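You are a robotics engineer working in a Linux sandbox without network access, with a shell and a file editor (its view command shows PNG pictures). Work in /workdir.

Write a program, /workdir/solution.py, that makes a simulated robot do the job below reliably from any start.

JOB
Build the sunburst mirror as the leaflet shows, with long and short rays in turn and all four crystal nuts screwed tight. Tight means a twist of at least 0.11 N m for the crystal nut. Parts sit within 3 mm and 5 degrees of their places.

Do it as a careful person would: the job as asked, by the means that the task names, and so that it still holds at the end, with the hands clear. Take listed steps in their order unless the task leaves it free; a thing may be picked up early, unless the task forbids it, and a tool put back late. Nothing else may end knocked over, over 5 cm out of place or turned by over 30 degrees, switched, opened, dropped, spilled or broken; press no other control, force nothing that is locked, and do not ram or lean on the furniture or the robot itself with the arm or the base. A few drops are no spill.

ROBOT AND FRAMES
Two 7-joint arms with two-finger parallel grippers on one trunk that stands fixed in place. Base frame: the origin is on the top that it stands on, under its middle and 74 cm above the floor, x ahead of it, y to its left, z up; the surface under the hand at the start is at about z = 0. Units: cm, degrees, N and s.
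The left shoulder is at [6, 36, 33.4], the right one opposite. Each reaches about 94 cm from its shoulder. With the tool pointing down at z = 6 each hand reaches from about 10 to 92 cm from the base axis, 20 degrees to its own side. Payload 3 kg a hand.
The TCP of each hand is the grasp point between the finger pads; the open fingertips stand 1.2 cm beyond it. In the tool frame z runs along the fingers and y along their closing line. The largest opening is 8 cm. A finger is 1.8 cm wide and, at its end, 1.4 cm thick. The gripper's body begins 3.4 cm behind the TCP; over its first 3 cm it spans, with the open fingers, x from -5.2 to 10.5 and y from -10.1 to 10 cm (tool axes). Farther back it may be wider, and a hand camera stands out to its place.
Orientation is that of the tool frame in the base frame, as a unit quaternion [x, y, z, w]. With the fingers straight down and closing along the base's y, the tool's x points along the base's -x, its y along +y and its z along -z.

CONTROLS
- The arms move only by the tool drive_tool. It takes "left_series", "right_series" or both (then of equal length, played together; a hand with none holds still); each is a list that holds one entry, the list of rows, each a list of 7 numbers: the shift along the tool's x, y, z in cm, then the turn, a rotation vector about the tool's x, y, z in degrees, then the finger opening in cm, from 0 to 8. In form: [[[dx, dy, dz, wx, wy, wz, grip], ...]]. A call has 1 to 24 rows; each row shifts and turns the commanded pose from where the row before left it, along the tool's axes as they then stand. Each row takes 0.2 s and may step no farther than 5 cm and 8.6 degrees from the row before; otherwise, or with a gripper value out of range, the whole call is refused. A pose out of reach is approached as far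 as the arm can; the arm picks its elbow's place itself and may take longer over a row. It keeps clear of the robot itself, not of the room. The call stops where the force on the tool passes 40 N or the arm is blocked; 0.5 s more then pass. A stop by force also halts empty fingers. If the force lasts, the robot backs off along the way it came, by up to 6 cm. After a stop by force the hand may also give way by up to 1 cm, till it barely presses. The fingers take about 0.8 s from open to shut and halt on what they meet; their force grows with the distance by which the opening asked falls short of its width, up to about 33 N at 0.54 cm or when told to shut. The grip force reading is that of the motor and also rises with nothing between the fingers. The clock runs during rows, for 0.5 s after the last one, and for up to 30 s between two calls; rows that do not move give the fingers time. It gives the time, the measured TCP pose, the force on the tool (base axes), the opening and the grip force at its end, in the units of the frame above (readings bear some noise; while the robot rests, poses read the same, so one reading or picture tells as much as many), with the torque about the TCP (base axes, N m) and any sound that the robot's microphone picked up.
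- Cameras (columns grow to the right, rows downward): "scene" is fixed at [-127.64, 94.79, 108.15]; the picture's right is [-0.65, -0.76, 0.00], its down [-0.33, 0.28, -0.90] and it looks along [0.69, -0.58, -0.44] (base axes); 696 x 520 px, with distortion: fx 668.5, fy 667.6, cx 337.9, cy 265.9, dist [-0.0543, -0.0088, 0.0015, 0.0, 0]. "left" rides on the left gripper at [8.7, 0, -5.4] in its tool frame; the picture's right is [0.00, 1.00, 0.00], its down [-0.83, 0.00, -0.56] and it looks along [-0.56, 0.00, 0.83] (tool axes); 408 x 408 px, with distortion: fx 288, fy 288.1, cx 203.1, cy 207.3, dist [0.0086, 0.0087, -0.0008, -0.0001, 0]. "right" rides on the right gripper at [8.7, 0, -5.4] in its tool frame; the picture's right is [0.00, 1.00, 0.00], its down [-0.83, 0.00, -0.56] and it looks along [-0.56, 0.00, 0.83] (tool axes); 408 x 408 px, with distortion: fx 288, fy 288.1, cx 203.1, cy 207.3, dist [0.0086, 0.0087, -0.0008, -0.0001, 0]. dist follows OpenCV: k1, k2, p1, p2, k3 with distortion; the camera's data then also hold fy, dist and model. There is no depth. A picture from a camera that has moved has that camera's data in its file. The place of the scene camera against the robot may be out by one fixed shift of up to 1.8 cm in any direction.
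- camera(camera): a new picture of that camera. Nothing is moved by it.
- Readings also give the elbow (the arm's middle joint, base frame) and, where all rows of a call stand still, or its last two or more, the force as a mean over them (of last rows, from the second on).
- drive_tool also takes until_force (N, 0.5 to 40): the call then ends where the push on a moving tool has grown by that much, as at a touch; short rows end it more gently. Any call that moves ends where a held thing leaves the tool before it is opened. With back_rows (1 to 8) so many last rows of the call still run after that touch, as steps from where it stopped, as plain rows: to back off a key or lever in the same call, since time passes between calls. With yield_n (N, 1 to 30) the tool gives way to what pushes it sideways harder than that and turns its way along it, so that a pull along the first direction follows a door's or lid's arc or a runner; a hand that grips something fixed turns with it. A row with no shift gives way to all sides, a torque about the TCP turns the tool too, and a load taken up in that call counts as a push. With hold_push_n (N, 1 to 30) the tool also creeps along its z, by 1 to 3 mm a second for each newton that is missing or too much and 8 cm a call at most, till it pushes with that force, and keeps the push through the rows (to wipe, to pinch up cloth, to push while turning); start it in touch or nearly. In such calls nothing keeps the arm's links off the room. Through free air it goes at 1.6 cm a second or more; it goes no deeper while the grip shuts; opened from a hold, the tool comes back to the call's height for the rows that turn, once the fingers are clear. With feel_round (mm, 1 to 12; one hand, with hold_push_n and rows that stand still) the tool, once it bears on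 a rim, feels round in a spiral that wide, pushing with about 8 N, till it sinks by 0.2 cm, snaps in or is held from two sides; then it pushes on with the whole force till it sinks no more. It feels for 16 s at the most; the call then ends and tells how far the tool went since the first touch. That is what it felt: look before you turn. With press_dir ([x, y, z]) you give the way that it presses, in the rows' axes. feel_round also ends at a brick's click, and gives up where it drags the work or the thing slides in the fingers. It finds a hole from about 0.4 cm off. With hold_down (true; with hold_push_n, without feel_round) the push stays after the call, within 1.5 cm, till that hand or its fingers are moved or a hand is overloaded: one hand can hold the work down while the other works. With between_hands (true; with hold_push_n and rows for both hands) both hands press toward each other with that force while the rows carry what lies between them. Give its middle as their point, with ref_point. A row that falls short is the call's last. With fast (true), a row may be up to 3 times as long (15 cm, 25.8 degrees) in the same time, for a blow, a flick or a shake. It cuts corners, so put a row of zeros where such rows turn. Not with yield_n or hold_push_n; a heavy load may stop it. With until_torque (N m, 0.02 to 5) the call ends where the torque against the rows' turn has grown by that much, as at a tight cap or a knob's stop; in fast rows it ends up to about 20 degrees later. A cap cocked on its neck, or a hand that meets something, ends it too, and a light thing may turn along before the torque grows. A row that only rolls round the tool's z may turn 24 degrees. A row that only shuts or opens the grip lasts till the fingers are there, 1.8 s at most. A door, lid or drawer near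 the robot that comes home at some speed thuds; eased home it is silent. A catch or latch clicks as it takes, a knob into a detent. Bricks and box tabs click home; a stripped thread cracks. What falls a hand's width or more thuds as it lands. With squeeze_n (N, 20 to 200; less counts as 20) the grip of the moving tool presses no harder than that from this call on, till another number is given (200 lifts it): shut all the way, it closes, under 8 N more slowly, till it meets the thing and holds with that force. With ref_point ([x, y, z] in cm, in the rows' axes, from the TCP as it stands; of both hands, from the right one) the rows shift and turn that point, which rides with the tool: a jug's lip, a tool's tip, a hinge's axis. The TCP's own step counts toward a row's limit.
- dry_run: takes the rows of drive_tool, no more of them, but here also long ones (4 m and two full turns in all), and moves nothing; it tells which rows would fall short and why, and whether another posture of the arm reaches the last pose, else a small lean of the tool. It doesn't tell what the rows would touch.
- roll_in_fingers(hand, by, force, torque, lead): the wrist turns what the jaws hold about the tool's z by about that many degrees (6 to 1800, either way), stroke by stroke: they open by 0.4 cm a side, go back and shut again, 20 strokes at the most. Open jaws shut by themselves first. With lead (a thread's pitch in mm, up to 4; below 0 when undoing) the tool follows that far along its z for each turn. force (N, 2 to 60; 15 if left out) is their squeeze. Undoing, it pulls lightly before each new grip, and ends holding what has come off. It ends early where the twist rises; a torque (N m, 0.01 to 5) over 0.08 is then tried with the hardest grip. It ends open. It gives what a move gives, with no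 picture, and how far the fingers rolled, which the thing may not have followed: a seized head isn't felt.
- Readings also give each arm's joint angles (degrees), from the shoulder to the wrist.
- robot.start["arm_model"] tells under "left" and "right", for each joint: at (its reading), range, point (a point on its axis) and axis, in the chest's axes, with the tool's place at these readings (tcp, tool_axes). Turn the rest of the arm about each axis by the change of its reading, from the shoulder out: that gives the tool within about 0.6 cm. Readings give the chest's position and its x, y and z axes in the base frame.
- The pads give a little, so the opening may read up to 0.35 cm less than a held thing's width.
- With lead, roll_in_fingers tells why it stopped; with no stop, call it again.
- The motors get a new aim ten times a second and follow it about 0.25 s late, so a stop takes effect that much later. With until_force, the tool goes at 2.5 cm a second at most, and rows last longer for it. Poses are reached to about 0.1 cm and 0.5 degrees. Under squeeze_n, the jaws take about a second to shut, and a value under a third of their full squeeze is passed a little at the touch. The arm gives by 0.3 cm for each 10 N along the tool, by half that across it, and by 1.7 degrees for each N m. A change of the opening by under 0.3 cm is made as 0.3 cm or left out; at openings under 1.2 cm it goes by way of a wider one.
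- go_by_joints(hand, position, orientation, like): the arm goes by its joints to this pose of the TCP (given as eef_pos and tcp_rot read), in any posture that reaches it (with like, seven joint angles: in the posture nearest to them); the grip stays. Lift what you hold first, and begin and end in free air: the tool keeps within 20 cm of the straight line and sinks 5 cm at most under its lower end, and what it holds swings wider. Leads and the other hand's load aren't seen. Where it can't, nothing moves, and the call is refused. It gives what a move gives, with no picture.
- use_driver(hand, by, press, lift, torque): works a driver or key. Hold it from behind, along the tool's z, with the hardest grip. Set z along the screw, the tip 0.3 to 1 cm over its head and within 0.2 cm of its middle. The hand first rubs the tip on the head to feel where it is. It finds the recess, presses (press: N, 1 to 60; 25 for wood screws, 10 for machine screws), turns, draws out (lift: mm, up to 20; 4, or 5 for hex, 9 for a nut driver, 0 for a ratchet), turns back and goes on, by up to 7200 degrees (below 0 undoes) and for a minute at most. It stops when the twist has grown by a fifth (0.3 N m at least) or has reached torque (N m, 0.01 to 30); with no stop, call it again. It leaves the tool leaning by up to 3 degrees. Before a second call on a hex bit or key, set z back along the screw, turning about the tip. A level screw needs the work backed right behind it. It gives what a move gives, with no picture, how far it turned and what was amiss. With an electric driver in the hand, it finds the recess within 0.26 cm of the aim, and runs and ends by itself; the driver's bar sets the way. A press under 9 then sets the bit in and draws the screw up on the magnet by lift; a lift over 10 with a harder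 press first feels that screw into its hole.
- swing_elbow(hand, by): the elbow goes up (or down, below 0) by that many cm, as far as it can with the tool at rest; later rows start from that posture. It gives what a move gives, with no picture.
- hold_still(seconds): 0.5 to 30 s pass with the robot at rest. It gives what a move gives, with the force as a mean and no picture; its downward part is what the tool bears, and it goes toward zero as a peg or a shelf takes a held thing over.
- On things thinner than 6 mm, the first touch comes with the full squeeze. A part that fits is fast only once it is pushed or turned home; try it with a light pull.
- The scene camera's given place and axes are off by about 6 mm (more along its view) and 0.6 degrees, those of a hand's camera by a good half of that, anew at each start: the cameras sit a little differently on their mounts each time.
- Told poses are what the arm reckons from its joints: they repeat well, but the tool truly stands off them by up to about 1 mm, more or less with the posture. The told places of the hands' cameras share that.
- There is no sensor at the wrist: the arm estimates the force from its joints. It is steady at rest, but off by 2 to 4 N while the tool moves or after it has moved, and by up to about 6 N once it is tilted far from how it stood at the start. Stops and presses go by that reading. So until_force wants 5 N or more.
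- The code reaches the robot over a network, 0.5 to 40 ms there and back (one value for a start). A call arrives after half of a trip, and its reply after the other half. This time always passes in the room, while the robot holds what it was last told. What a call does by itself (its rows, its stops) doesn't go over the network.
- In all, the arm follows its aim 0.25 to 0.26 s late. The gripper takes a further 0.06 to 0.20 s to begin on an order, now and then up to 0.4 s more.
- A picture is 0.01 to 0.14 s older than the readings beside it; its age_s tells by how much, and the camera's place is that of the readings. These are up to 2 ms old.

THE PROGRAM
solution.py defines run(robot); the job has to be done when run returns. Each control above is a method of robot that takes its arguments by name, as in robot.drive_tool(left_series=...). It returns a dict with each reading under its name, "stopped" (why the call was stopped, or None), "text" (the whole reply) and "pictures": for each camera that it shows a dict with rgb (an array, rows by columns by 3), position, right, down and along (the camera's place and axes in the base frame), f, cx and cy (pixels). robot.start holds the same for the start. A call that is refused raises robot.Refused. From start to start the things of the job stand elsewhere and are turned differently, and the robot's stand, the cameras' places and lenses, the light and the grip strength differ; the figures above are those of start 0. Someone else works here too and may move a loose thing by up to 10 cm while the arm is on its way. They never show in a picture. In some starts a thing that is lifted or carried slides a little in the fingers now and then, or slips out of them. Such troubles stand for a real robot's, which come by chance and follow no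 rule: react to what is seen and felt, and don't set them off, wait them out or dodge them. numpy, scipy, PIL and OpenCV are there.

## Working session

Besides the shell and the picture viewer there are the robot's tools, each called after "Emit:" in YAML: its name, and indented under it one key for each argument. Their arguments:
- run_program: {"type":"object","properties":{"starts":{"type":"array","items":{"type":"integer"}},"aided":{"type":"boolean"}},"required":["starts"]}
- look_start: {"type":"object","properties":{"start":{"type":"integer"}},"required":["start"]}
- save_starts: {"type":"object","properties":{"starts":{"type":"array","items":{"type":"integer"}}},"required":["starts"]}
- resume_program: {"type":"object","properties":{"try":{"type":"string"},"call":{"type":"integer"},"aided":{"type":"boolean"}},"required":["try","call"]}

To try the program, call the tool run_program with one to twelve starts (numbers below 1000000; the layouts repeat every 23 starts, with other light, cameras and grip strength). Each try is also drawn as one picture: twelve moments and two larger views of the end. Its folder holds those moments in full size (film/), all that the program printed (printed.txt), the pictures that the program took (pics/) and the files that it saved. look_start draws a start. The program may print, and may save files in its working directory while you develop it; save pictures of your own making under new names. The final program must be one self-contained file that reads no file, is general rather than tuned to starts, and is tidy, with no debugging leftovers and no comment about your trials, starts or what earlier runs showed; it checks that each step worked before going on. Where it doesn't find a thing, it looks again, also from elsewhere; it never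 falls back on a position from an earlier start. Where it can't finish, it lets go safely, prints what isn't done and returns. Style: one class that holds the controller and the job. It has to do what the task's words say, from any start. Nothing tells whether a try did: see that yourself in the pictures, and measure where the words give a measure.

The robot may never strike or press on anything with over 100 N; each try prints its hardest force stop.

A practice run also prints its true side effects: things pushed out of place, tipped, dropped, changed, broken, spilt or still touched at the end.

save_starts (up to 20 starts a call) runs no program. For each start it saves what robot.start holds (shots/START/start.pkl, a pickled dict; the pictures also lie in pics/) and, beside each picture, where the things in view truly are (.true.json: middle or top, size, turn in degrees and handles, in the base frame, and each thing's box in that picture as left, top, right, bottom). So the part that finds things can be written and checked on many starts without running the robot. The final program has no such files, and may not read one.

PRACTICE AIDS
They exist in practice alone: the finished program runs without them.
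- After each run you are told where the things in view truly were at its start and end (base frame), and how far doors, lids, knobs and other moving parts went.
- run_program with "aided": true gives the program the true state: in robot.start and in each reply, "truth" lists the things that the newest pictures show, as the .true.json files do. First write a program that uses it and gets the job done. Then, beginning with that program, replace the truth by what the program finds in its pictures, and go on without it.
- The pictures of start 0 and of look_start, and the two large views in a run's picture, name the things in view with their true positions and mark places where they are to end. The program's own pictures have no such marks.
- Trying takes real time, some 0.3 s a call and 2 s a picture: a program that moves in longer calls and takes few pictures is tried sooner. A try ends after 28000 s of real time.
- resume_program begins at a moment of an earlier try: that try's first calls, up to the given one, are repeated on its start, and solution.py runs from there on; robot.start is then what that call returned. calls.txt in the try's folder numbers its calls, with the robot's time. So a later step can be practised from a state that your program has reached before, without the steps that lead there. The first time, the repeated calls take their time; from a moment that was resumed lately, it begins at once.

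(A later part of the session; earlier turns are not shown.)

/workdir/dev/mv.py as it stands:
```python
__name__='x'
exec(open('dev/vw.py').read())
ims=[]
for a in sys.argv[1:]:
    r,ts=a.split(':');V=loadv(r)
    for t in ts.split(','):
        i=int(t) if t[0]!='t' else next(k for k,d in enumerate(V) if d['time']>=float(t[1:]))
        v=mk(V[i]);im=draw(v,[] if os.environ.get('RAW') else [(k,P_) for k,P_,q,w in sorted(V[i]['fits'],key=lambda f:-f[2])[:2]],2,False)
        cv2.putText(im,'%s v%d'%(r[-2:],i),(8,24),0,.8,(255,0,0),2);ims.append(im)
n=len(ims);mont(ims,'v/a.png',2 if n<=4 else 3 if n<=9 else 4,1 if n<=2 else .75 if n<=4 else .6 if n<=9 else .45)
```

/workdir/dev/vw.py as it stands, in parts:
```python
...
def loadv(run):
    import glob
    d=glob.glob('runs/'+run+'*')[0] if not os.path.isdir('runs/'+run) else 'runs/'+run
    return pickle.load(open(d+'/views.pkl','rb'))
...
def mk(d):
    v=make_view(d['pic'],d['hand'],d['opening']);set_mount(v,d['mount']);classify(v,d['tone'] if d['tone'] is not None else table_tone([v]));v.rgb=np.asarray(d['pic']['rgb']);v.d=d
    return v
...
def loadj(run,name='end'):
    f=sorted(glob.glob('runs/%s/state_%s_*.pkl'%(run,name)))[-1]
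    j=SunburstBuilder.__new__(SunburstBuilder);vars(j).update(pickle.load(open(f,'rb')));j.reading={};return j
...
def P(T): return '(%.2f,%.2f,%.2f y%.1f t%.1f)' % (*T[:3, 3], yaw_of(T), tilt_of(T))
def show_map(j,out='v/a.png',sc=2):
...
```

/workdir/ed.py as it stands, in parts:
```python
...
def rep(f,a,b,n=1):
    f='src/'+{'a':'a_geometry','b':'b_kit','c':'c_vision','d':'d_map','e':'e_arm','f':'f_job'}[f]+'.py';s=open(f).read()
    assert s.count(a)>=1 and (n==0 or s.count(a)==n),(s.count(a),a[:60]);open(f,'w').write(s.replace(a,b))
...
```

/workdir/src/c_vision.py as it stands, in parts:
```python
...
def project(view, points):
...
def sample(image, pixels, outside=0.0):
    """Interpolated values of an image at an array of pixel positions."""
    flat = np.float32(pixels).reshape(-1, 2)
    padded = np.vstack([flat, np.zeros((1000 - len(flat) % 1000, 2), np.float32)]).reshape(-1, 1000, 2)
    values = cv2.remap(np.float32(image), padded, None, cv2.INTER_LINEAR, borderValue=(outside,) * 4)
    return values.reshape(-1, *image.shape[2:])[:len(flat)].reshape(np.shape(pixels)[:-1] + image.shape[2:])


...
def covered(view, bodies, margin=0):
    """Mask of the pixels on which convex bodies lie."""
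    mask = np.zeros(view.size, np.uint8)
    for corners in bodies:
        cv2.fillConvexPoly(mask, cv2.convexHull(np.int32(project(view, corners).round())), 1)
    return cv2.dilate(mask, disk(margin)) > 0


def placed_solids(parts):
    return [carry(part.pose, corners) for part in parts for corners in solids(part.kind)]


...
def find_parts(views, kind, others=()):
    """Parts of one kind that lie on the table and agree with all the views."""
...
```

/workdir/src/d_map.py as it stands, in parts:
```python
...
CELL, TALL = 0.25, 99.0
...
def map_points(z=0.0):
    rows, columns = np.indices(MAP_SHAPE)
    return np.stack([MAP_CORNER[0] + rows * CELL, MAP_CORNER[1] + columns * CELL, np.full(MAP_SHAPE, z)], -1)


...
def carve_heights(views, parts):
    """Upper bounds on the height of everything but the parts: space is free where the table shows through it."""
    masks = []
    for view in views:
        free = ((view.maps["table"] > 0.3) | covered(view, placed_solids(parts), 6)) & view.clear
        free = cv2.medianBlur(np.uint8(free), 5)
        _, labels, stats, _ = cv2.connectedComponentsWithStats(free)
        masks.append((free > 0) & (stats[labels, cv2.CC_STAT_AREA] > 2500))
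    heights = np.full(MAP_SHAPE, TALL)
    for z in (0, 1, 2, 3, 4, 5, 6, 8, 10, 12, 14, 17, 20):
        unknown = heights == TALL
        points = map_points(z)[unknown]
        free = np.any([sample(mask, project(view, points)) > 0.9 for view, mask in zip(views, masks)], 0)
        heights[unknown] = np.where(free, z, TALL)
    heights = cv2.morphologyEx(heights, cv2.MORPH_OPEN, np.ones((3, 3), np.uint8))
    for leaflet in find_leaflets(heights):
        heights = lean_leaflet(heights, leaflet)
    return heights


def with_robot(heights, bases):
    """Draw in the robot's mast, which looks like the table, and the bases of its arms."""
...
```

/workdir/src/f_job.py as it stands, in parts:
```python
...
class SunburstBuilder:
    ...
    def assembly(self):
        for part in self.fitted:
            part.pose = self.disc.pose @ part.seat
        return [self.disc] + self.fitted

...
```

```bash
cd /workdir && export OMP_NUM_THREADS=1 OPENBLAS_NUM_THREADS=1; cp -r src /tmp/src_bak2; cat ed.py; cat > /tmp/e.py <<'E'
import sys;sys.path.insert(0,'.')
from ed import *
rep('d','''    """Upper bounds on the height of everything but the parts: space is free where the table shows through it."""
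    masks = []
    for view in views:
        free = ((view.maps["table"] > 0.3) | covered(view, placed_solids(parts), 6)) & view.clear
        free = cv2.medianBlur(np.uint8(free), 5)
''','''    """Upper bounds on the height of everything but the parts: space is free where the table shows through it.

    Glare hides the colours, so it passes for the table only far from anything unknown.
    """
    masks = []
    for view in views:
        known = covered(view, placed_solids(parts), 6)
        unknown = cv2.medianBlur(np.uint8((view.maps["filled"] > 0.5) & view.clear & ~known), 5)
        glare = (view.image.min(2) > 235) & (cv2.distanceTransform(1 - unknown, cv2.DIST_L2, 5) < 45)
        free = cv2.medianBlur(np.uint8(((view.maps["table"] > 0.3) & ~glare | known) & view.clear), 5)
''')
rep('d','''        unknown = heights == TALL
        points = map_points(z)[unknown]
        free = np.any([sample(mask, project(view, points)) > 0.9 for view, mask in zip(views, masks)], 0)
        heights[unknown] = np.where(free, z, TALL)''','''        unproven = heights == TALL
        points = map_points(z)[unproven]
        free = np.any([sample(mask, project(view, points)) > 0.9 for view, mask in zip(views, masks)], 0)
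        heights[unproven] = np.where(free, z, TALL)''')
E
python /tmp/e.py; cat > /tmp/s.py <<'E'
__name__='x'
exec(open('dev/vw.py').read())
run='017_start49';V=loadv(run);j=loadj(run,'survey')
views=[]
for d in V[5:29]:
    d['tone']=j.tone;d['mount']=j.mount;views.append(mk(d))
j.ground=with_robot(carve_heights(views,j.loose+j.assembly()),[a.base for a in j.arms.values()])
show_map(j,sc=1.5)
for p in find_parts(views,'nut',[p for p in j.loose if p.kind!='nut']+[j.disc]): print(P(p.pose),p.quality,p.score)
E
python /tmp/s.py
```

```text
"""tiny editing helper"""
import re
def rep(f,a,b,n=1):
    f='src/'+{'a':'a_geometry','b':'b_kit','c':'c_vision','d':'d_map','e':'e_arm','f':'f_job'}[f]+'.py';s=open(f).read()
    assert s.count(a)>=1 and (n==0 or s.count(a)==n),(s.count(a),a[:60]);open(f,'w').write(s.replace(a,b))
def fn(f,name,new):
    """replace a function or method by new text"""
    f='src/'+{'a':'a_geometry','b':'b_kit','c':'c_vision','d':'d_map','e':'e_arm','f':'f_job'}[f]+'.py';s=open(f).read()
    m=re.search(r'^( *)def %s\(.*?(?=^\1[^ \n]|^[^ \n]|\Z)'%name,s,re.S|re.M);assert m,name
    old=m.group(0);tail=old[len(old.rstrip('\n')):]
    open(f,'w').write(s[:m.start()]+(new.strip('\n')+tail if new.strip() else '')+s[m.end():])
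(32.93,-75.93,0.00 y0.2 t0.0) 0.9821428571428571 0.6289493
(11.43,-80.98,0.00 y-0.2 t0.0) 0.9827586206896551 0.7531729
(13.95,-86.22,0.00 y-1.2 t0.0) 0.9615384615384616 0.7137992
(30.44,19.29,0.00 y12.3 t0.0) 0.7377049180327869 0.7767157
(81.22,-43.61,0.00 y3.7 t0.0) 0.7288135593220338 0.62263674
(48.21,52.27,0.00 y21.1 t0.0) 0.6341463414634146 0.7849293
(-12.60,0.77,0.00 y39.2 t0.0) 0.5813953488372093 0.7594565
(-3.54,-2.69,0.00 y2.4 t0.0) 0.6363636363636364 0.6567838
```

View /workdir/v/a.png

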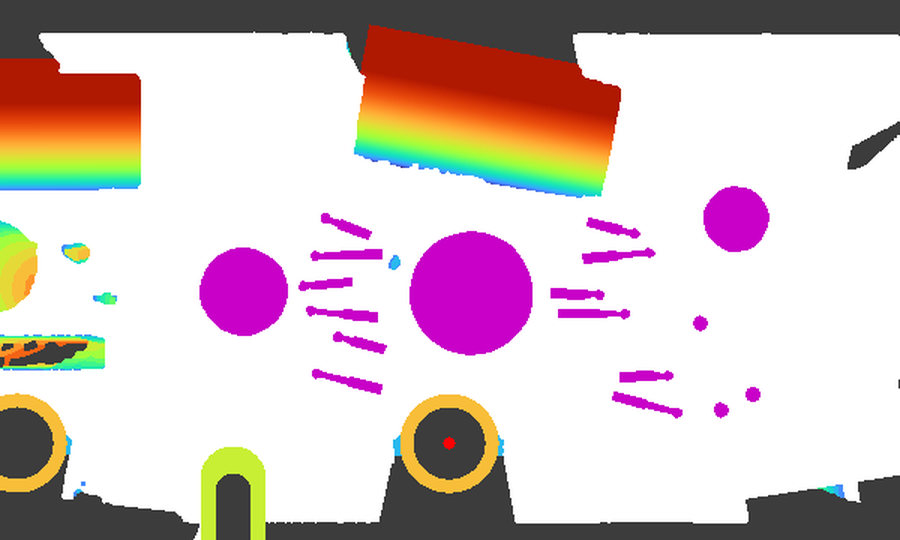

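```bash
cd /workdir && export OMP_NUM_THREADS=1 OPENBLAS_NUM_THREADS=1
grep -H "left the tool" runs/016_*/dev.log | sed -E 's/ +/ /g' | cut -c1-95; cat dev/zoom.py
```

```text
runs/016_start35/dev.log: 341.1 .228 drive 24 (39.17,-22.04,5.70 y69.4 t0.5) w0.00 F [0.3, -0.9
runs/016_start35/dev.log: 570.3 .385 drive 24 (41.87,-37.86,5.69 y-5.2 t0.4) w0.00 F [0.1, -1.0
runs/016_start35/dev.log: 603.3 .402 drive 24 (40.52,-26.41,5.68 y24.2 t0.1) w0.00 F [-0.9, -0.
runs/016_start43/dev.log: 629.9 .439 drive 24 (35.49,0.38,4.07 y-120.3 t0.4) w0.00 F [0.2, 0.2,
runs/016_start43/dev.log: 778.2 .543 drive 10 (33.01,59.65,5.56 y44.2 t0.2) w0.00 F [-1.1, 1.1,
runs/016_start44/dev.log: 150.2 .103 drive 9 (54.41,-0.48,3.80 y-37.7 t0.3) w0.00 F [0.5, 0.2, 
runs/016_start44/dev.log: 797.4 .533 drive 3 (61.12,-4.17,3.63 y-86.7 t0.2) w0.00 F [1.3, -1.2,
"""zoom.py RUN idx..: crop round the held part with the fits drawn"""
import sys
args=sys.argv[1:];__name__='x'
exec(open('dev/vw.py').read())
ims=[]
for a in args:
    run,idx=a.split(':');V=loadv(run)
    for i in map(int,idx.split(',')):
        v=mk(V[i]);im=draw(v,[(k,T) for k,T,q,w in V[i]['fits']],3,False)[250:1050,212:1012].copy()
        cv2.putText(im,'%s:%d'%(run[-2:],i),(8,24),0,.8,(255,0,0),2);ims.append(im)
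mont(ims,'v/a.png',2 if len(ims)<=4 else 3,.9 if len(ims)<=4 else .62)
```

```bash
cd /workdir; wc -l src/*.py; cat src/a_geometry.py src/b_kit.py
```

```text
   94 src/a_geometry.py
  139 src/b_kit.py
  404 src/c_vision.py
  106 src/d_map.py
  116 src/e_arm.py
  902 src/f_job.py
 1761 total
"""Build the sunburst mirror with one arm and its hand camera.

The arm nearest to the backing disc does the work. It calibrates its camera on
the disc, surveys the table, slides the disc to a spot where the whole sunburst
is within reach, and then follows the leaflet: long rays, short rays, mirror,
bezel, nuts. Every part is looked at before it is taken, in the hand, and after
it has been put in.

Lengths are in cm and angles in degrees. Poses are 4 x 4 matrices. The "hand
frame" has its origin at the TCP, z up the fingers, y along their closing line
and x pointing away from the camera.
"""
import itertools
from types import SimpleNamespace

import cv2
import numpy as np
from scipy import ndimage
from scipy.spatial import KDTree
from scipy.spatial.transform import Rotation

# ------------------------------------------------------------------ geometry

HAND_TO_TOOL = np.diag([-1.0, 1.0, -1.0, 1.0])


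def pose(x=0.0, y=0.0, z=0.0, yaw=0.0, pitch=0.0, roll=0.0):
    matrix = np.eye(4)
    matrix[:3, :3] = Rotation.from_euler("ZYX", [yaw, pitch, roll], degrees=True).as_matrix()
    matrix[:3, 3] = x, y, z
    return matrix


def nudge(step):
    """Pose from a shift and a rotation vector."""
    matrix = np.eye(4)
    matrix[:3, :3] = cv2.Rodrigues(np.radians(np.asarray(step[3:6], float)))[0]
    matrix[:3, 3] = step[:3]
    return matrix


def offset(start, end):
    """Shift and rotation vector that lead from one pose to another, in the first one's axes."""
    matrix = np.linalg.solve(start, end)
    return np.r_[matrix[:3, 3], Rotation.from_matrix(matrix[:3, :3]).as_rotvec(degrees=True)]


def raised(matrix, height):
    return pose(z=height) @ matrix


def levelled(matrix, z=0.0):
    return pose(*matrix[:2, 3], z, yaw_of(matrix))


def carry(matrix, points):
    return np.asarray(points) @ matrix[:3, :3].T + matrix[:3, 3]


def yaw_of(matrix):
    return np.degrees(np.arctan2(matrix[1, 0], matrix[0, 0]))


def tilt_of(matrix):
    return np.degrees(np.arccos(np.clip(matrix[2, 2], -1, 1)))


def distance(one, other):
    """Horizontal distance between two poses."""
    return np.linalg.norm(one[:2, 3] - other[:2, 3])


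def is_near(one, other, length, angle):
    step = offset(one, other)
    return np.linalg.norm(step[:3]) <= length and np.linalg.norm(step[3:]) <= angle


def wrap(angle, period=360.0):
    return (angle + period / 2) % period - period / 2


def ring(radius, z, count=24, x=0.0, y=0.0, phase=0.0):
    angles = np.radians(phase + np.arange(count) * 360 / count)
    return np.stack([x + radius * np.cos(angles), y + radius * np.sin(angles), np.full(count, z)], 1)


def box(xs, ys, zs):
    return np.array(list(itertools.product(xs, ys, zs)), float)


def prism(profile, count=24, x=0.0, y=0.0, phase=0.0):
    """Corners of a turned body, given as (radius, z) pairs."""
    return np.vstack([ring(radius, z, count, x, y, phase) for radius, z in profile])


# ----------------------------------------------------- the parts of the kit

PLATE_RADIUS, PLATE_TOP = 10.2, 0.59
HUB_RADIUS, HUB_TOP = 4.05, 1.93
SLOT_HALF_WIDTH, WEDGE_RADIUS, WEDGE_TOP = 0.773, 6.6, 1.34
PIN_CIRCLE = 5.3
STUD_CIRCLE, STUD_RADIUS, STUD_TOP = 5.7, 0.25, 3.48
STUD_ANGLES = (15, 105, 195, 285)
RAY_START, RAY_END, RAY_HALF_WIDTH, RAY_TOP, RAY_HOLE = -1.09, 4.39, 0.7, 1.2, 0.335
GEM_AT = {"long ray": 9.9, "short ray": 6.9}
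GEM_COLOUR = {"long ray": "pink", "short ray": "blue"}
FLANGE_RADIUS, FLANGE_TOP, RIM_INNER, RIM_OUTER, RIM_TOP = 5.37, 0.3, 4.07, 4.32, 1.62
BEZEL_INNER, BEZEL_FLOOR, BEZEL_HOLE, WALL_INNER, WALL_OUTER, WALL_TOP = 4.55, 0.4, 0.35, 6.8, 7.12, 1.58
NUT_CONE = ((0.94, 0.0), (0.6, 1.2))
NUT_CRYSTAL = ((0.65, 1.2), (1.17, 1.68), (1.17, 2.5), (0.62, 3.1))
THREAD_PITCH, THREAD_LENGTH = 0.08, 0.45
KIT = {"long ray": 6, "short ray": 6, "mirror": 1, "bezel": 1, "nut": 4}
LEAFLET_WIDTH, LEAFLET_SLOPE, LEAFLET_TOP = 42.0, 1.9, 28.0


def without(parts, *left_out):
    return [part for part in parts if not any(part is other for other in left_out)]


def stud_at(angle):
    return pose(yaw=angle) @ pose(x=STUD_CIRCLE)


def solids(kind):
    """Convex bodies, as corner lists, that together hold a part."""
    if kind in GEM_AT:
        gem = GEM_AT[kind]
        return [box((RAY_START, RAY_END), (-RAY_HALF_WIDTH, RAY_HALF_WIDTH), (0, RAY_TOP)),
                np.vstack([box([RAY_END], (-0.6, 0.6), (0, 0.6)), box([gem], (-0.3, 0.3), (0, 0.4))]),
                prism(((0.78, 0.4), (0.78, 0.8), (0.4, 1.1)), 8, x=gem)]
    if kind == "mirror":
        return [prism(((FLANGE_RADIUS, 0), (FLANGE_RADIUS, FLANGE_TOP), (RIM_OUTER, RIM_TOP)))]
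    if kind == "bezel":
        return [prism(((WALL_OUTER + 0.1, 0), (WALL_OUTER + 0.1, WALL_TOP)), 36)]
    if kind == "nut":
        return [prism(NUT_CONE, 16), prism(NUT_CRYSTAL, 8)]
    return [prism(((PLATE_RADIUS, 0), (PLATE_RADIUS, PLATE_TOP)), 36),
            prism(((WEDGE_RADIUS + 0.1, 0), (WEDGE_RADIUS + 0.1, HUB_TOP)))] + [
        carry(stud_at(angle), prism(((STUD_RADIUS, 0), (STUD_RADIUS, STUD_TOP)), 8)) for angle in STUD_ANGLES]


# An edge is an array of rows (point, tangent). The functions below give the
# edges of a part that show well from the point "eye", all in the part's frame.

def line_edge(start, end, count):
    start, end = np.array(start, float), np.array(end, float)
    points = start + (np.arange(count)[:, None] + 0.5) / count * (end - start)
    return np.hstack([points, np.tile(end - start, (count, 1))])


def round_edge(radius, z, count, x=0.0, y=0.0):
    """A circle that runs anticlockwise; a negative radius makes it run clockwise."""
    points = ring(abs(radius), z, count, x, y)
    return np.hstack([points, np.cross([0, 0, np.sign(radius)], points - [x, y, z])])


def brink(edge, eye):
    """That share of a level edge whose side face, to its right, is turned away from the eye."""
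    return edge[(np.cross(edge[:, 3:], [0, 0, 1]) * (eye - edge[:, :3])).sum(1) < 0]


def front(edge, eye):
    return edge[(np.cross(edge[:, 3:], [0, 0, 1]) * (eye - edge[:, :3])).sum(1) > 0]


def outline(corners, eye, spacing=0.25):
    """Silhouette of a convex body."""
    axes = np.linalg.svd((corners.mean(0) - eye)[None])[2]
    seen = (corners - eye) @ axes.T
    hull = corners[cv2.convexHull(np.float32(seen[:, 1:] / seen[:, :1]), returnPoints=False)[:, 0]]
    return np.vstack([line_edge(start, end, max(1, round(np.linalg.norm(end - start) / spacing)))
                      for start, end in zip(hull, np.roll(hull, -1, 0))])


def moved(edge, place):
    return np.hstack([carry(place, edge[:, :3]), edge[:, 3:] @ place[:3, :3].T])


def disc_edges(eye):
    edges = [brink(round_edge(PLATE_RADIUS, PLATE_TOP, 120), eye), round_edge(HUB_RADIUS, HUB_TOP, 96)]
    wedge = np.vstack([line_edge([4.4, SLOT_HALF_WIDTH, WEDGE_TOP], [6.4, SLOT_HALF_WIDTH, WEDGE_TOP], 5),
                       line_edge([6.4, -SLOT_HALF_WIDTH, WEDGE_TOP], [4.4, -SLOT_HALF_WIDTH, WEDGE_TOP], 5)])
    back = line_edge([WEDGE_RADIUS, -0.75, WEDGE_TOP], [WEDGE_RADIUS, 0.75, WEDGE_TOP], 4)
    slot = np.vstack([wedge, moved(back, pose(yaw=15))])
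    return np.vstack(edges + [brink(moved(slot, pose(yaw=angle)), eye) for angle in range(0, 360, 30)])


def stud_edges(eye):
    profile = (STUD_RADIUS, STUD_TOP - 0.9), (STUD_RADIUS, STUD_TOP - 0.14), (STUD_RADIUS - 0.09, STUD_TOP)
    edge = outline(prism(profile, 12), eye, 0.12)
    return edge[edge[:, 2] > STUD_TOP - 0.85]


def ray_edges(kind, eye):
    half, top = RAY_HALF_WIDTH, RAY_TOP
    ends = [line_edge([RAY_START, half - 0.1, z], [RAY_START, 0.1 - half, z], 6) for z in (top, 0)]
    gem = round_edge(0.75, 0.7, 16, x=GEM_AT[kind])
    return np.vstack([line_edge([RAY_START, -half, top], [RAY_END, -half, top], 18),
                      line_edge([RAY_END, half, top], [RAY_START, half, top], 18),
                      ends[0], front(ends[1], eye), round_edge(-RAY_HOLE, top, 16),
                      gem[gem[:, 0] > GEM_AT[kind] - 0.4]])


def mirror_edges(eye):
    flange = round_edge(FLANGE_RADIUS, FLANGE_TOP, 72)
    hidden = np.linalg.norm((flange[:, :3] + (eye - flange[:, :3]) * (RIM_TOP - FLANGE_TOP)
                             / (eye[2] - FLANGE_TOP))[:, :2], axis=1) < RIM_OUTER + 0.15
    return np.vstack([flange[~hidden], front(round_edge(FLANGE_RADIUS, 0.0, 72), eye),
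                      brink(round_edge(RIM_OUTER, RIM_TOP, 72), eye),
                      brink(round_edge(-RIM_INNER, RIM_TOP, 72), eye)])


def bezel_edges(eye):
    floor = np.vstack([round_edge(-BEZEL_INNER, BEZEL_FLOOR, 90), front(round_edge(-BEZEL_INNER, 0.0, 90), eye)]
                      + [round_edge(-BEZEL_HOLE, BEZEL_FLOOR, 14, *stud_at(angle)[:2, 3]) for angle in STUD_ANGLES])
    rise = (WALL_TOP - floor[:, 2:3]) / (eye[2] - floor[:, 2:3])
    hidden = np.linalg.norm((floor[:, :3] + (eye - floor[:, :3]) * rise)[:, :2], axis=1) > WALL_INNER - 0.05
    return np.vstack([floor[~hidden], brink(round_edge(WALL_OUTER, WALL_TOP, 120), eye),
                      brink(round_edge(-WALL_INNER, WALL_TOP, 120), eye)])


def nut_edges(eye):
    cone, crystal = (outline(corners, eye, 0.2) for corners in solids("nut"))
    rise = (1.7 - cone[:, 2:3]) / (eye[2] - cone[:, 2:3])
    hidden = np.linalg.norm((cone[:, :3] + (eye - cone[:, :3]) * rise)[:, :2], axis=1) < 1.2
    return np.vstack([cone[~hidden], crystal[crystal[:, 2] > 1.6]])


def edges_of(kind, eye):
    if kind in GEM_AT:
        return ray_edges(kind, eye)
    return dict(disc=disc_edges, stud=stud_edges, mirror=mirror_edges, bezel=bezel_edges, nut=nut_edges)[kind](eye)
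```

```bash
cd /workdir; sed -n 1,470p src/f_job.py
```

```text
# ------------------------------------------------------------------- the job

APPROACH_OPENING = {"long ray": 2.4, "short ray": 2.4, "mirror": 1.4, "bezel": 1.5, "nut": 3.4, "disc": 2.0}
HELD_WIDTH = {"long ray": 1.32, "short ray": 1.32, "mirror": 0.35, "bezel": 0.4, "nut": 2.05, "disc": 0.45}
SURVEY = [(36, bearing, 31, 27) for bearing in (-80, -48, -16, 16, 48, 78)] + [
    (52, bearing, 34, 15) for bearing in (70, 42, 14, -14, -42, -68)]
WORK_ROOM, WORK_RADIUS = 18.5, (41.5, 58.0)
HOVER, CARRY = 6.0, 2.2
NO_GRASP = 200.0    # the cost of a part that can't be gripped
HUB_CLEARANCE = pose(x=0.12)    # a ray passes the hub's edge this far out
NUT_GRIP = 2.9    # height of the TCP above a nut's foot
LOOSE_TURNS = 5    # these leave a nut just above the bezel, which one tight nut alone would tip up
TWIST = 0.16    # N m; the nuts count as tight from 0.11


def grasps(kind):
    """Ways to hold a part, as (cost, the hand's pose in the part's frame)."""
    leans = [(pitch, 0) for pitch in (0, 12, 22, 32, -12)]
    if kind in GEM_AT:
        spots = [pose(x=3.05, z=1.5)]
        leans += [(pitch, roll) for pitch in (0, 12, 22, 32) for roll in (-7, 7, -13, 13)]
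    elif kind == "nut":
        spots = [pose(z=NUT_GRIP, yaw=22.5 + angle) for angle in range(0, 360, 45)]
        leans += [(-21, 0), (-28, 0), (42, 0)]
    else:
        radius, z, angles = {"mirror": ((RIM_INNER + RIM_OUTER) / 2, 1.85, range(0, 360, 30)),
                             "bezel": ((WALL_INNER + WALL_OUTER) / 2, 2.0, np.add(STUD_ANGLES, 45))}[kind]
        spots = [pose(yaw=angle) @ pose(radius, 0, z, side) for angle in angles for side in (90, -90)]
    options = []
    for spot, (pitch, roll) in itertools.product(spots, leans):
        lean = pose(pitch=pitch, roll=roll)
        sag = -1.2 - carry(lean, hand_points(APPROACH_OPENING[kind])[:18])[:, 2].min()
        options.append((abs(pitch) + 2.5 * abs(roll), raised(spot, sag) @ lean))
    return options


def seats(kind):
    """Where parts of a kind belong, as poses in the disc's frame."""
    if kind in GEM_AT:
        first = 0 if kind == "long ray" else 30
        return [pose(yaw=angle) @ pose(PIN_CIRCLE, 0, PLATE_TOP) for angle in range(first, 360, 60)]
    if kind == "mirror":
        return [pose(z=HUB_TOP, yaw=angle) for angle in range(0, 360, 15)]
    if kind == "bezel":
        return [pose(z=HUB_TOP + FLANGE_TOP, yaw=angle) for angle in range(0, 360, 90)]
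    return [raised(stud_at(angle), HUB_TOP + FLANGE_TOP + BEZEL_FLOOR) for angle in STUD_ANGLES]


class SunburstBuilder:
    """Drives the robot through the job and keeps track of where the parts are."""

    def __init__(self, robot):
        self.robot = robot
        self.reading = robot.start
        self.arms = {side: arm_model(robot.start, side) for side in ("left", "right")}
        self.side = "right"         # the working arm
        self.opening = 8.0          # what its fingers were last told
        self.mount = np.eye(4)      # its camera's true pose against the told one
        self.tone = None            # the table's colour in that camera
        self.ground = None          # heights of all that is no part of the kit
        self.disc = None
        self.spot = None            # where the disc is to stand for the work
        self.loose = []             # parts on the table
        self.fitted = []            # parts on the disc; .seat is their pose in its frame
        self.held = None            # the part in the hand; .grip is its pose in the hand's frame
        self.missed = []            # poses that the arm set out for in vain

    # -------------------------------------------------------------- moving

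    @property
    def arm(self):
        return self.arms[self.side]

    @property
    def hand(self):
        tool = pose(*self.reading[self.side + "_eef_pos"])
        tool[:3, :3] = Rotation.from_quat(self.reading[self.side + "_tcp_rot"]).as_matrix()
        return tool @ HAND_TO_TOOL

    @property
    def joints(self):
        return self.reading[self.side + "_joint angles"]

    @property
    def width(self):
        return self.reading[self.side + "_width"]

    @property
    def slipped(self):
        """Whether the fingers have closed on the place of the part that they held."""
        return self.held is not None and self.width < 0.4 * self.held.width

    def call(self, control, **arguments):
        self.reading = getattr(self.robot, control)(**arguments)

    def drive(self, path, stride=4.5, rests=1, **options):
        """Run along a path of close poses. False if the move was stopped or fell far short."""
        stops = [self.hand]
        for place, ahead in zip(path, path[1:] + [None]):
            if ahead is None or not is_near(stops[-1], ahead, stride, 8.4):
                stops.append(place)
        stops += stops[-1:] * rests
        for first in range(0, len(stops) - 1, 24):
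            self.call("drive_tool", **self.series(stops[first:first + 25]), **options)
            if self.reading["stopped"] or self.slipped or not is_near(self.hand, stops[first:first + 25][-1], 2.5, 8):
                return False
        return True

    def series(self, stops):
        """The rows that lead the working hand from pose to pose, as an argument of the controls."""
        tools = [place @ HAND_TO_TOOL for place in stops]
        return {self.side + "_series": [[[*map(float, offset(*step)), self.opening] for step in zip(tools, tools[1:])]]}

    def move(self, goal, stride=4.5, **options):
        return self.drive(straight(self.hand, goal, min(1.0, stride / 2)), stride, **options)

    def lower(self, goal, stride=0.4):
        """Move gently to a pose. False if something was touched on the way."""
        return self.move(goal, stride, until_force=7.0)

    def set_fingers(self, opening):
        self.opening = float(opening)
        self.drive([self.hand])

    def jump(self, goal):
        """Go by the joints to a pose well above the table, with the elbow upright. False if the robot refuses."""
        joints = solve_joints(self.arm, goal)
        try:
            self.call("go_by_joints", hand=self.side, position=goal[:3, 3].tolist(),
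                      orientation=Rotation.from_matrix((goal @ HAND_TO_TOOL)[:3, :3]).as_quat().tolist(),
                      **({} if joints is None else {"like": joints.tolist()}))
        except self.robot.Refused:
            return False
        return True

    def assembly(self):
        for part in self.fitted:
            part.pose = self.disc.pose @ part.seat
        return [self.disc] + self.fitted

    def obstacles(self, left_out=()):
        parts = without(self.loose + self.assembly(), *left_out)
        return np.maximum(grown(self.ground, 0.5), grown(with_parts(np.zeros(MAP_SHAPE), parts), 0.25))

    def is_free(self, path, heights, opening, cargo=()):
        """Whether the arm can take all poses of a path without its hand or cargo touching anything."""
        points = np.vstack([hand_points(opening), np.reshape(cargo, (-1, 3))])
        swept = np.array([np.vstack([carry(place, points), wrist_points(self.arm, place)]) for place in path])
        below = heights[map_cells(swept)]
        if ((swept[..., 2] < below + 0.3) & (below > 0)).any() or swept[..., 2].min() < -0.1:
            return False
        return all(solve_joints(self.arm, place) is not None or is_near(place, self.hand, 4, 15)
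                   for place in path[::-2] + path[:1])

    def cargo(self):
        return carry(self.held.grip, underside(self.held.kind)) if self.held else ()

    def reaches(self, path):
        """Whether the robot's own check of its joints and its body lets the arm follow a path."""
        stops = [self.hand] + path[::-(len(path) // 20 + 1)][::-1]
        return "short" not in self.robot.dry_run(**self.series(stops))["text"]

    def ways(self, goal):
        """Paths to a pose: the lowest and shortest first, then some by way of random stops."""
        start, end = polar(self.arm, self.hand), polar(self.arm, goal)
        wrist = -self.arm.sense * self.joints[6]
        start[3] = wrist + wrap(start[3] - wrist)
        hanging = -(self.cargo() @ self.hand[2, :3]).min() if self.held else 1.8
        bands = [(0, 99), (34, 99), (34, 44)] + [(radius, radius) for radius in (36, 44, 52, 60, 68)]
        for z, (near, far) in itertools.product((0, 4.2, 6.5, 9, 14, 22), bands):
            vias = [np.r_[np.clip(stop[0], near, far), stop[1], max(stop[2], z + hanging), stop[3:]]
                    for stop in (start, end)]
            lifts = [np.r_[stop[:2], via[2:]] for stop, via in zip((start, end), vias)] if z < 9 else vias
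            yield swing(self.arm, [start, lifts[0], *vias, lifts[1], end]) or [goal]
        dice = np.random.default_rng(len(self.missed))
        for top in np.linspace(8, 32, 250):
            lifts = [stop + [0, 0, dice.uniform(0, 5), 0, 0, 0] for stop in (start, end)]
            vias = [np.r_[dice.uniform(32, 60), stop[1] + dice.normal(0, 15), hanging + dice.uniform(4.2, top),
                          stop[3] * dice.uniform() + dice.normal(0, 40), stop[4:] * dice.uniform()]
                    for stop in (start, end)]
            yield swing(self.arm, [start, lifts[0], *vias, lifts[1], end])

    def route(self, goal, *onward):
        """A free way to a pose from which the arm can go on straight to further poses, or None."""
        heights, cargo = self.obstacles(), self.cargo()
        free = (path for path in self.ways(goal) if self.is_free(path[2:] or path, heights, self.width, cargo))
        if not self.is_free([goal], heights, self.width, cargo):
            return None
        return next((path for path in itertools.islice(free, 3) if self.reaches(path + through(goal, *onward))), None)

    def follow(self, path):
        """Drive along a route. If the arm can't get to its end, it backs off."""
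        behind, goal = [self.hand] + path, path[-1]
        if self.drive(path) and (is_near(self.hand, goal, 0.4, 2) or self.move(goal)):
            return True
        if not self.slipped:
            self.missed.append(goal)
            reached = np.argmin([np.linalg.norm(offset(self.hand, place) * [3, 3, 3, 1, 1, 1]) for place in behind])
            self.drive(behind[max(0, reached - 8):reached + 1][::-1])
        return False

    def approach(self, options, opening=None):
        """Go to the first goal that can be reached, and return its label; None if there is none.

        Each option is a label, a goal in free air and the poses that the hand is to take after it.
        """
        if opening is not None and opening != self.opening:
            self.set_fingers(opening)
        self.right_elbow()
        untried = (option for option in options if not any(is_near(option[1], goal, 1, 5) for goal in self.missed))
        for label, *poses in itertools.islice(untried, 10):
            path = None if self.slipped else self.route(*poses)
            if path is not None and self.follow(path):
                return label
        return None

    def rise(self):
        """Lift the empty hand high above the table and set the elbow upright. False if there is no way."""
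        bearing = np.clip(polar(self.arm, self.hand)[1], -70, 70)
        for part, radius in itertools.product((1, 0.5, 0), (45, 38)):
            path = self.route(from_polar(self.arm, radius, bearing * part, 33, 0, 20))
            if path is not None and self.follow(path) and (abs(self.joints[2]) < 45 or self.jump(self.hand)):
                return True
        return False

    def swing_round(self, radius, bearing, *rest):
        """From high above the table, go round the arm's base to a polar pose. False if the robot refuses."""
        start = polar(self.arm, self.hand)[1]
        return all(self.jump(from_polar(self.arm, radius, stop, *rest))
                   for stop in np.linspace(start, bearing, 2 + int(abs(bearing - start) / 90))[1:])

    def right_elbow(self):
        """Undo a sideways swing of the elbow."""
        _, lean, swung, *_ = self.joints
        joints = solve_joints(self.arm, self.hand)
        if abs(swung) > 75:
            if not self.held:
                self.rise()
        elif abs(swung) > 30 and abs(lean) > 15 and joints is not None and (
                abs(joints[6] - self.arm.limits[6].mean()) < np.ptp(self.arm.limits[6]) / 2 - 5):
            self.call("swing_elbow", hand=self.side, by=30.0)

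    # -------------------------------------------------------------- looking

    def look(self):
        view = make_view(self.robot.camera(camera=self.side)["pictures"][self.side], self.hand, self.width)
        set_mount(view, self.mount)
        classify(view, table_tone([view]) if self.tone is None else self.tone)
        return view

    def spot_disc(self, views):
        """The views that show the bare disc whole where it was last seen, each with the disc's pose."""
        fits = [(view, fit_rough(view, "disc", place, height_spread=1.0))
                for view in views for place in find_round(view, "disc")
                if (presence(view, SimpleNamespace(kind="disc", pose=place)) or 0) > 0.35]
        sightings = [(view, levelled(fit.pose)) for view, fit in fits if fit.quality > 0.65]
        return [(view, place) for view, place in sightings if distance(place, sightings[-1][1]) < 1.5]

    def choose_arm(self):
        """Find the disc from above. The arm nearest to it works, and the other is parked high up."""
        for self.side in self.arms:
            self.move(raised(self.hand, max(0, 32 - self.hand[2, 3])))
        for self.side in self.arms:
            self.jump(from_polar(self.arm, 34, 0, 45, 0, 25))
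        for bearing, self.side in itertools.product((0, 25, 50), ("right", "left")):
            if bearing:
                self.jump(from_polar(self.arm, 34, self.arm.sense * bearing, 45, 0, 25))
            sightings = self.spot_disc([self.look()])
            if bearing:
                self.jump(from_polar(self.arm, 34, 0, 45, 0, 25))
            if sightings:
                worker, self.side = sorted(self.arms, key=lambda side: distance(self.arms[side].base, sightings[0][1]))
                self.jump(from_polar(self.arm, 32, 0, 62, 0, 25))
                self.side = worker
                return
        raise RuntimeError("the backing disc was not found")

    def sweep(self, twist=0.0):
        """Pictures of the whole table from above."""
        views = []
        self.set_fingers(8)
        for radius, bearing, z, pitch in SURVEY:
            if self.swing_round(radius, self.arm.sense * bearing, z, twist * (abs(bearing) < 60), pitch):
                self.call("hold_still", seconds=0.5)
                views.append(self.look())
        self.swing_round(36, polar(self.arm, self.hand)[1], 31, 0, 27)
        return views

    def survey(self):
        """Find the disc and the loose parts, and map all else."""
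        views = self.sweep()
        self.tone = table_tone(views)
        for view in views:
            classify(view, self.tone)
        sightings = self.spot_disc(views)
        if not sightings:
            raise RuntimeError("the backing disc was not found")
        seen_in = [view for view, _ in sightings]
        fit = calibrate(seen_in, sightings[0][1], self.mount)
        self.mount = fit.mount
        for view in views:
            set_mount(view, self.mount)
        self.disc = SimpleNamespace(kind="disc", pose=orient_bare_disc(seen_in, levelled(fit.pose)))
        self.take_stock(views)
        if not self.all_known():
            views += self.sweep(40)
            self.take_stock(views)
        self.ground = with_robot(carve_heights(views, self.loose + self.assembly()),
                                 [arm.base for arm in self.arms.values()])

    def missing(self, kind):
        return KIT[kind] - sum(part.kind == kind for part in self.loose + self.fitted + [self.held] if part)

    def all_known(self):
        return not any(map(self.missing, KIT))

    def doubt(self, part):
        """Below 0 for a find that can be trusted. Look-alikes lie far from the kit at first, and are mapped later."""
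        if self.ground is None:
            foreign = max(0, distance(part.pose, self.disc.pose) - 55) / 60
        else:
            foreign = 0.3 * (self.ground[map_cells(footprint(part).mean(0))] > 0)
        return foreign + (1.45 if part.kind == "nut" else 1.62) - part.quality - part.score

    def take_stock(self, views):
        """Forget the loose parts that pictures show to be gone, and find the ones that are missing."""
        everything = self.loose + self.assembly()
        for part in list(self.loose):
            scores = [presence(view, part, without(everything, part)) for view in views]
            if max((score for score in scores if score is not None), default=1) < 0.4:
                self.loose = without(self.loose, part)
        for kind in filter(self.missing, KIT):
            found = sorted(find_parts(views, kind, self.loose + self.assembly()), key=self.doubt)
            for part in [part for part in found if self.doubt(part) < 0][:self.missing(kind)]:
                self.loose.append(part)
                if self.ground is not None:
                    self.ground[(grown(with_parts(np.zeros(MAP_SHAPE), [part]), 2) > 0) & (self.ground < 5)] = 0

    def look_down_on(self, place, height, turn=0.0):
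        """A view of a spot from above, past the open fingers, or None if the hand can't get there."""
        radius, bearing = polar(self.arm, place)[:2]
        heights = self.obstacles()
        goals = (from_polar(self.arm, radius + beyond, bearing, height, turn, pitch)
                 for beyond, pitch in itertools.product((5, -1, 11, -7, 17), (25, 10, 35)))
        if not self.approach((True, goal) for goal in goals if self.is_free([goal], heights, 8)):
            return None
        self.set_fingers(8)
        return self.look()

    def turn_to(self, place):
        """If a spot lies far round the arm's base, go there high up, which spares the elbow, and look around."""
        bearing = np.clip(polar(self.arm, place)[1], -78, 78)
        if (abs(bearing - polar(self.arm, self.hand)[1]) > 40 or abs(self.joints[2]) > 45) and self.rise():
            self.set_fingers(8)
            self.swing_round(36, bearing, 31, 0, 27)
            self.call("hold_still", seconds=0.5)
            self.take_stock([self.look()])

    def search(self, place):
        """Look around a spot, and then all over the table, for parts that are not where they were thought to be."""
        for height, turn in ((22, 0), (28, 40), (28, -40)):
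            view = self.look_down_on(place, height, turn)
            if view is not None:
                self.track_disc(view)
                self.take_stock([view])
                if self.all_known():
                    return
        for twist in (0, 40, -40):
            if not self.all_known() and self.rise():
                self.take_stock(self.sweep(twist))
        for kind in filter(self.missing, KIT):
            raise RuntimeError(f"a {kind} was not found")

    def track(self, view, part):
        """Measure a loose part that should be close to its known pose. False if it isn't there."""
        if part.kind in TURN_PERIOD or part.kind == "mirror":
            starts = find_round(view, part.kind)
        else:
            starts = find_rays(view, part.kind)
        starts = [pose(*start[:3, 3], yaw_of(start if part.kind in GEM_AT else part.pose))
                  for start in starts if distance(start, part.pose) < 1.5]
        fit = max((fit_rough(view, part.kind, start) for start in starts + [part.pose]), key=lambda fit: fit.quality)
        if fit.quality < 0.7:
            return False
        period = TURN_PERIOD.get(part.kind, 360)
        part.pose = pose(*fit.pose[:2, 3], 0, yaw_of(part.pose) + wrap(yaw_of(fit.pose) - yaw_of(part.pose), period))
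        return True

    def in_front(self, *kinds):
        """Bodies of the held part and of the fitted ones of some kinds."""
        if self.held:
            self.held.pose = self.hand @ self.held.grip
        return placed_solids([part for part in self.assembly() if part.kind in kinds] + [self.held] * bool(self.held))

    def track_disc(self, view):
        """Measure the disc where it should be. False if it isn't there or can't be seen."""
        studs = placed_solids([self.disc])[2:]
        riders = [("stud", [stud_at(angle) for angle in STUD_ANGLES], self.in_front("mirror", "nut"))]
        if any(part and part.kind == "mirror" for part in self.fitted + [self.held]):
            riders += [(kind, [part.seat for part in self.fitted if part.kind == kind],
                        self.in_front("mirror", "bezel", "nut") + studs) for kind in GEM_AT]
        fit = first_good(fit_edges([view], "disc", levelled(self.disc.pose) @ pose(*shift), (0.3, 0.3, 0.06, 0.1, 0.1, 1.0),
                                   (7, 4, 3, 2, 2), self.in_front(*KIT) + studs, riders)
                         for shift in [(0, 0), *ring(0.4, 0, 6)])
        if fit.quality < 0.6 or fit.count < 40:
            return False
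        self.disc.pose = fit.pose
        return True

    def find_disc(self):
        """Look for the disc around its last known place."""
        known = self.disc.pose
        for height, turn in ((22, 0), (30, 30), (30, -30), (38, 0)):
            view = self.look_down_on(known, height, turn)
            for place in find_round(view, "disc") if view else []:
                self.disc.pose = orient_disc(view, pose(*place[:2, 3], 0, yaw_of(known)), self.fitted)
                if self.track_disc(view):
                    return self.take_stock([view])
                self.disc.pose = known
        raise RuntimeError("the backing disc was lost from sight")

    def calibrate_close(self):
        """Calibrate the camera on the bare disc, from all sides that the arm can reach."""
        views, bearing = [], polar(self.arm, self.disc.pose)[1]
        for yaw, z in ((0, 18), (-70, 9), (0, 6), (70, 9), (150, 7)):
            side = pose(*self.disc.pose[:2, 3], 0, bearing + self.arm.sense * yaw)
            goals = [side @ pose(ahead + z * np.tan(np.radians(pitch)), 0, z, 0, pitch) for ahead in (0, 4, 8)
                     for pitch in ((28, 35) if z > 10 else (0, 12, 24))]
            heights = self.obstacles()
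            if self.approach(((True, goal) for goal in goals if self.is_free([goal], heights, 8)), 8):
                views.append(self.look())
        fit = calibrate(views, self.disc.pose, self.mount) if len(views) > 1 else None
        if fit is None or fit.quality < 0.85:
            return False
        self.mount, self.disc.pose = fit.mount, levelled(fit.pose)
        return True

    # -------------------------------------------------------------- handling

    def free_grasps(self, part, heights):
        """Ways to hold a part that nothing hinders, the handiest first, as (cost, the hand's pose in its frame)."""
        wrist = polar(self.arm, self.hand)[3]
        options = [(cost + 0.05 * abs(polar(self.arm, part.pose @ grasp)[3] - wrist / 3), grasp)
                   for cost, grasp in grasps(part.kind)]
        for cost, grasp in sorted(options, key=lambda option: option[0]):
            path = [part.pose @ grasp @ pose(z=height) for height in np.linspace(0, HOVER, 6)]
            if self.is_free(path, heights, APPROACH_OPENING[part.kind]):
                yield cost, grasp

    def grasp_cost(self, kind, place, heights):
        return next(self.free_grasps(SimpleNamespace(kind=kind, pose=place), heights), (NO_GRASP,))[0]

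    def recognise(self, part):
        """Measure the loose part below the hand. False if it has moved and has to be approached anew."""
        before, view = part.pose, self.look()
        if not self.track(view, part):
            self.relocate(part)
            return False
        return is_near(before, part.pose, 1.5, 25)

    def relocate(self, part):
        self.loose = without(self.loose, part)
        self.search(part.pose)

    def pick(self, part):
        """Take a loose part and lift it. False if it isn't in the hand."""
        self.turn_to(part.pose)
        if not any(part is other for other in self.loose):
            if not self.all_known():
```

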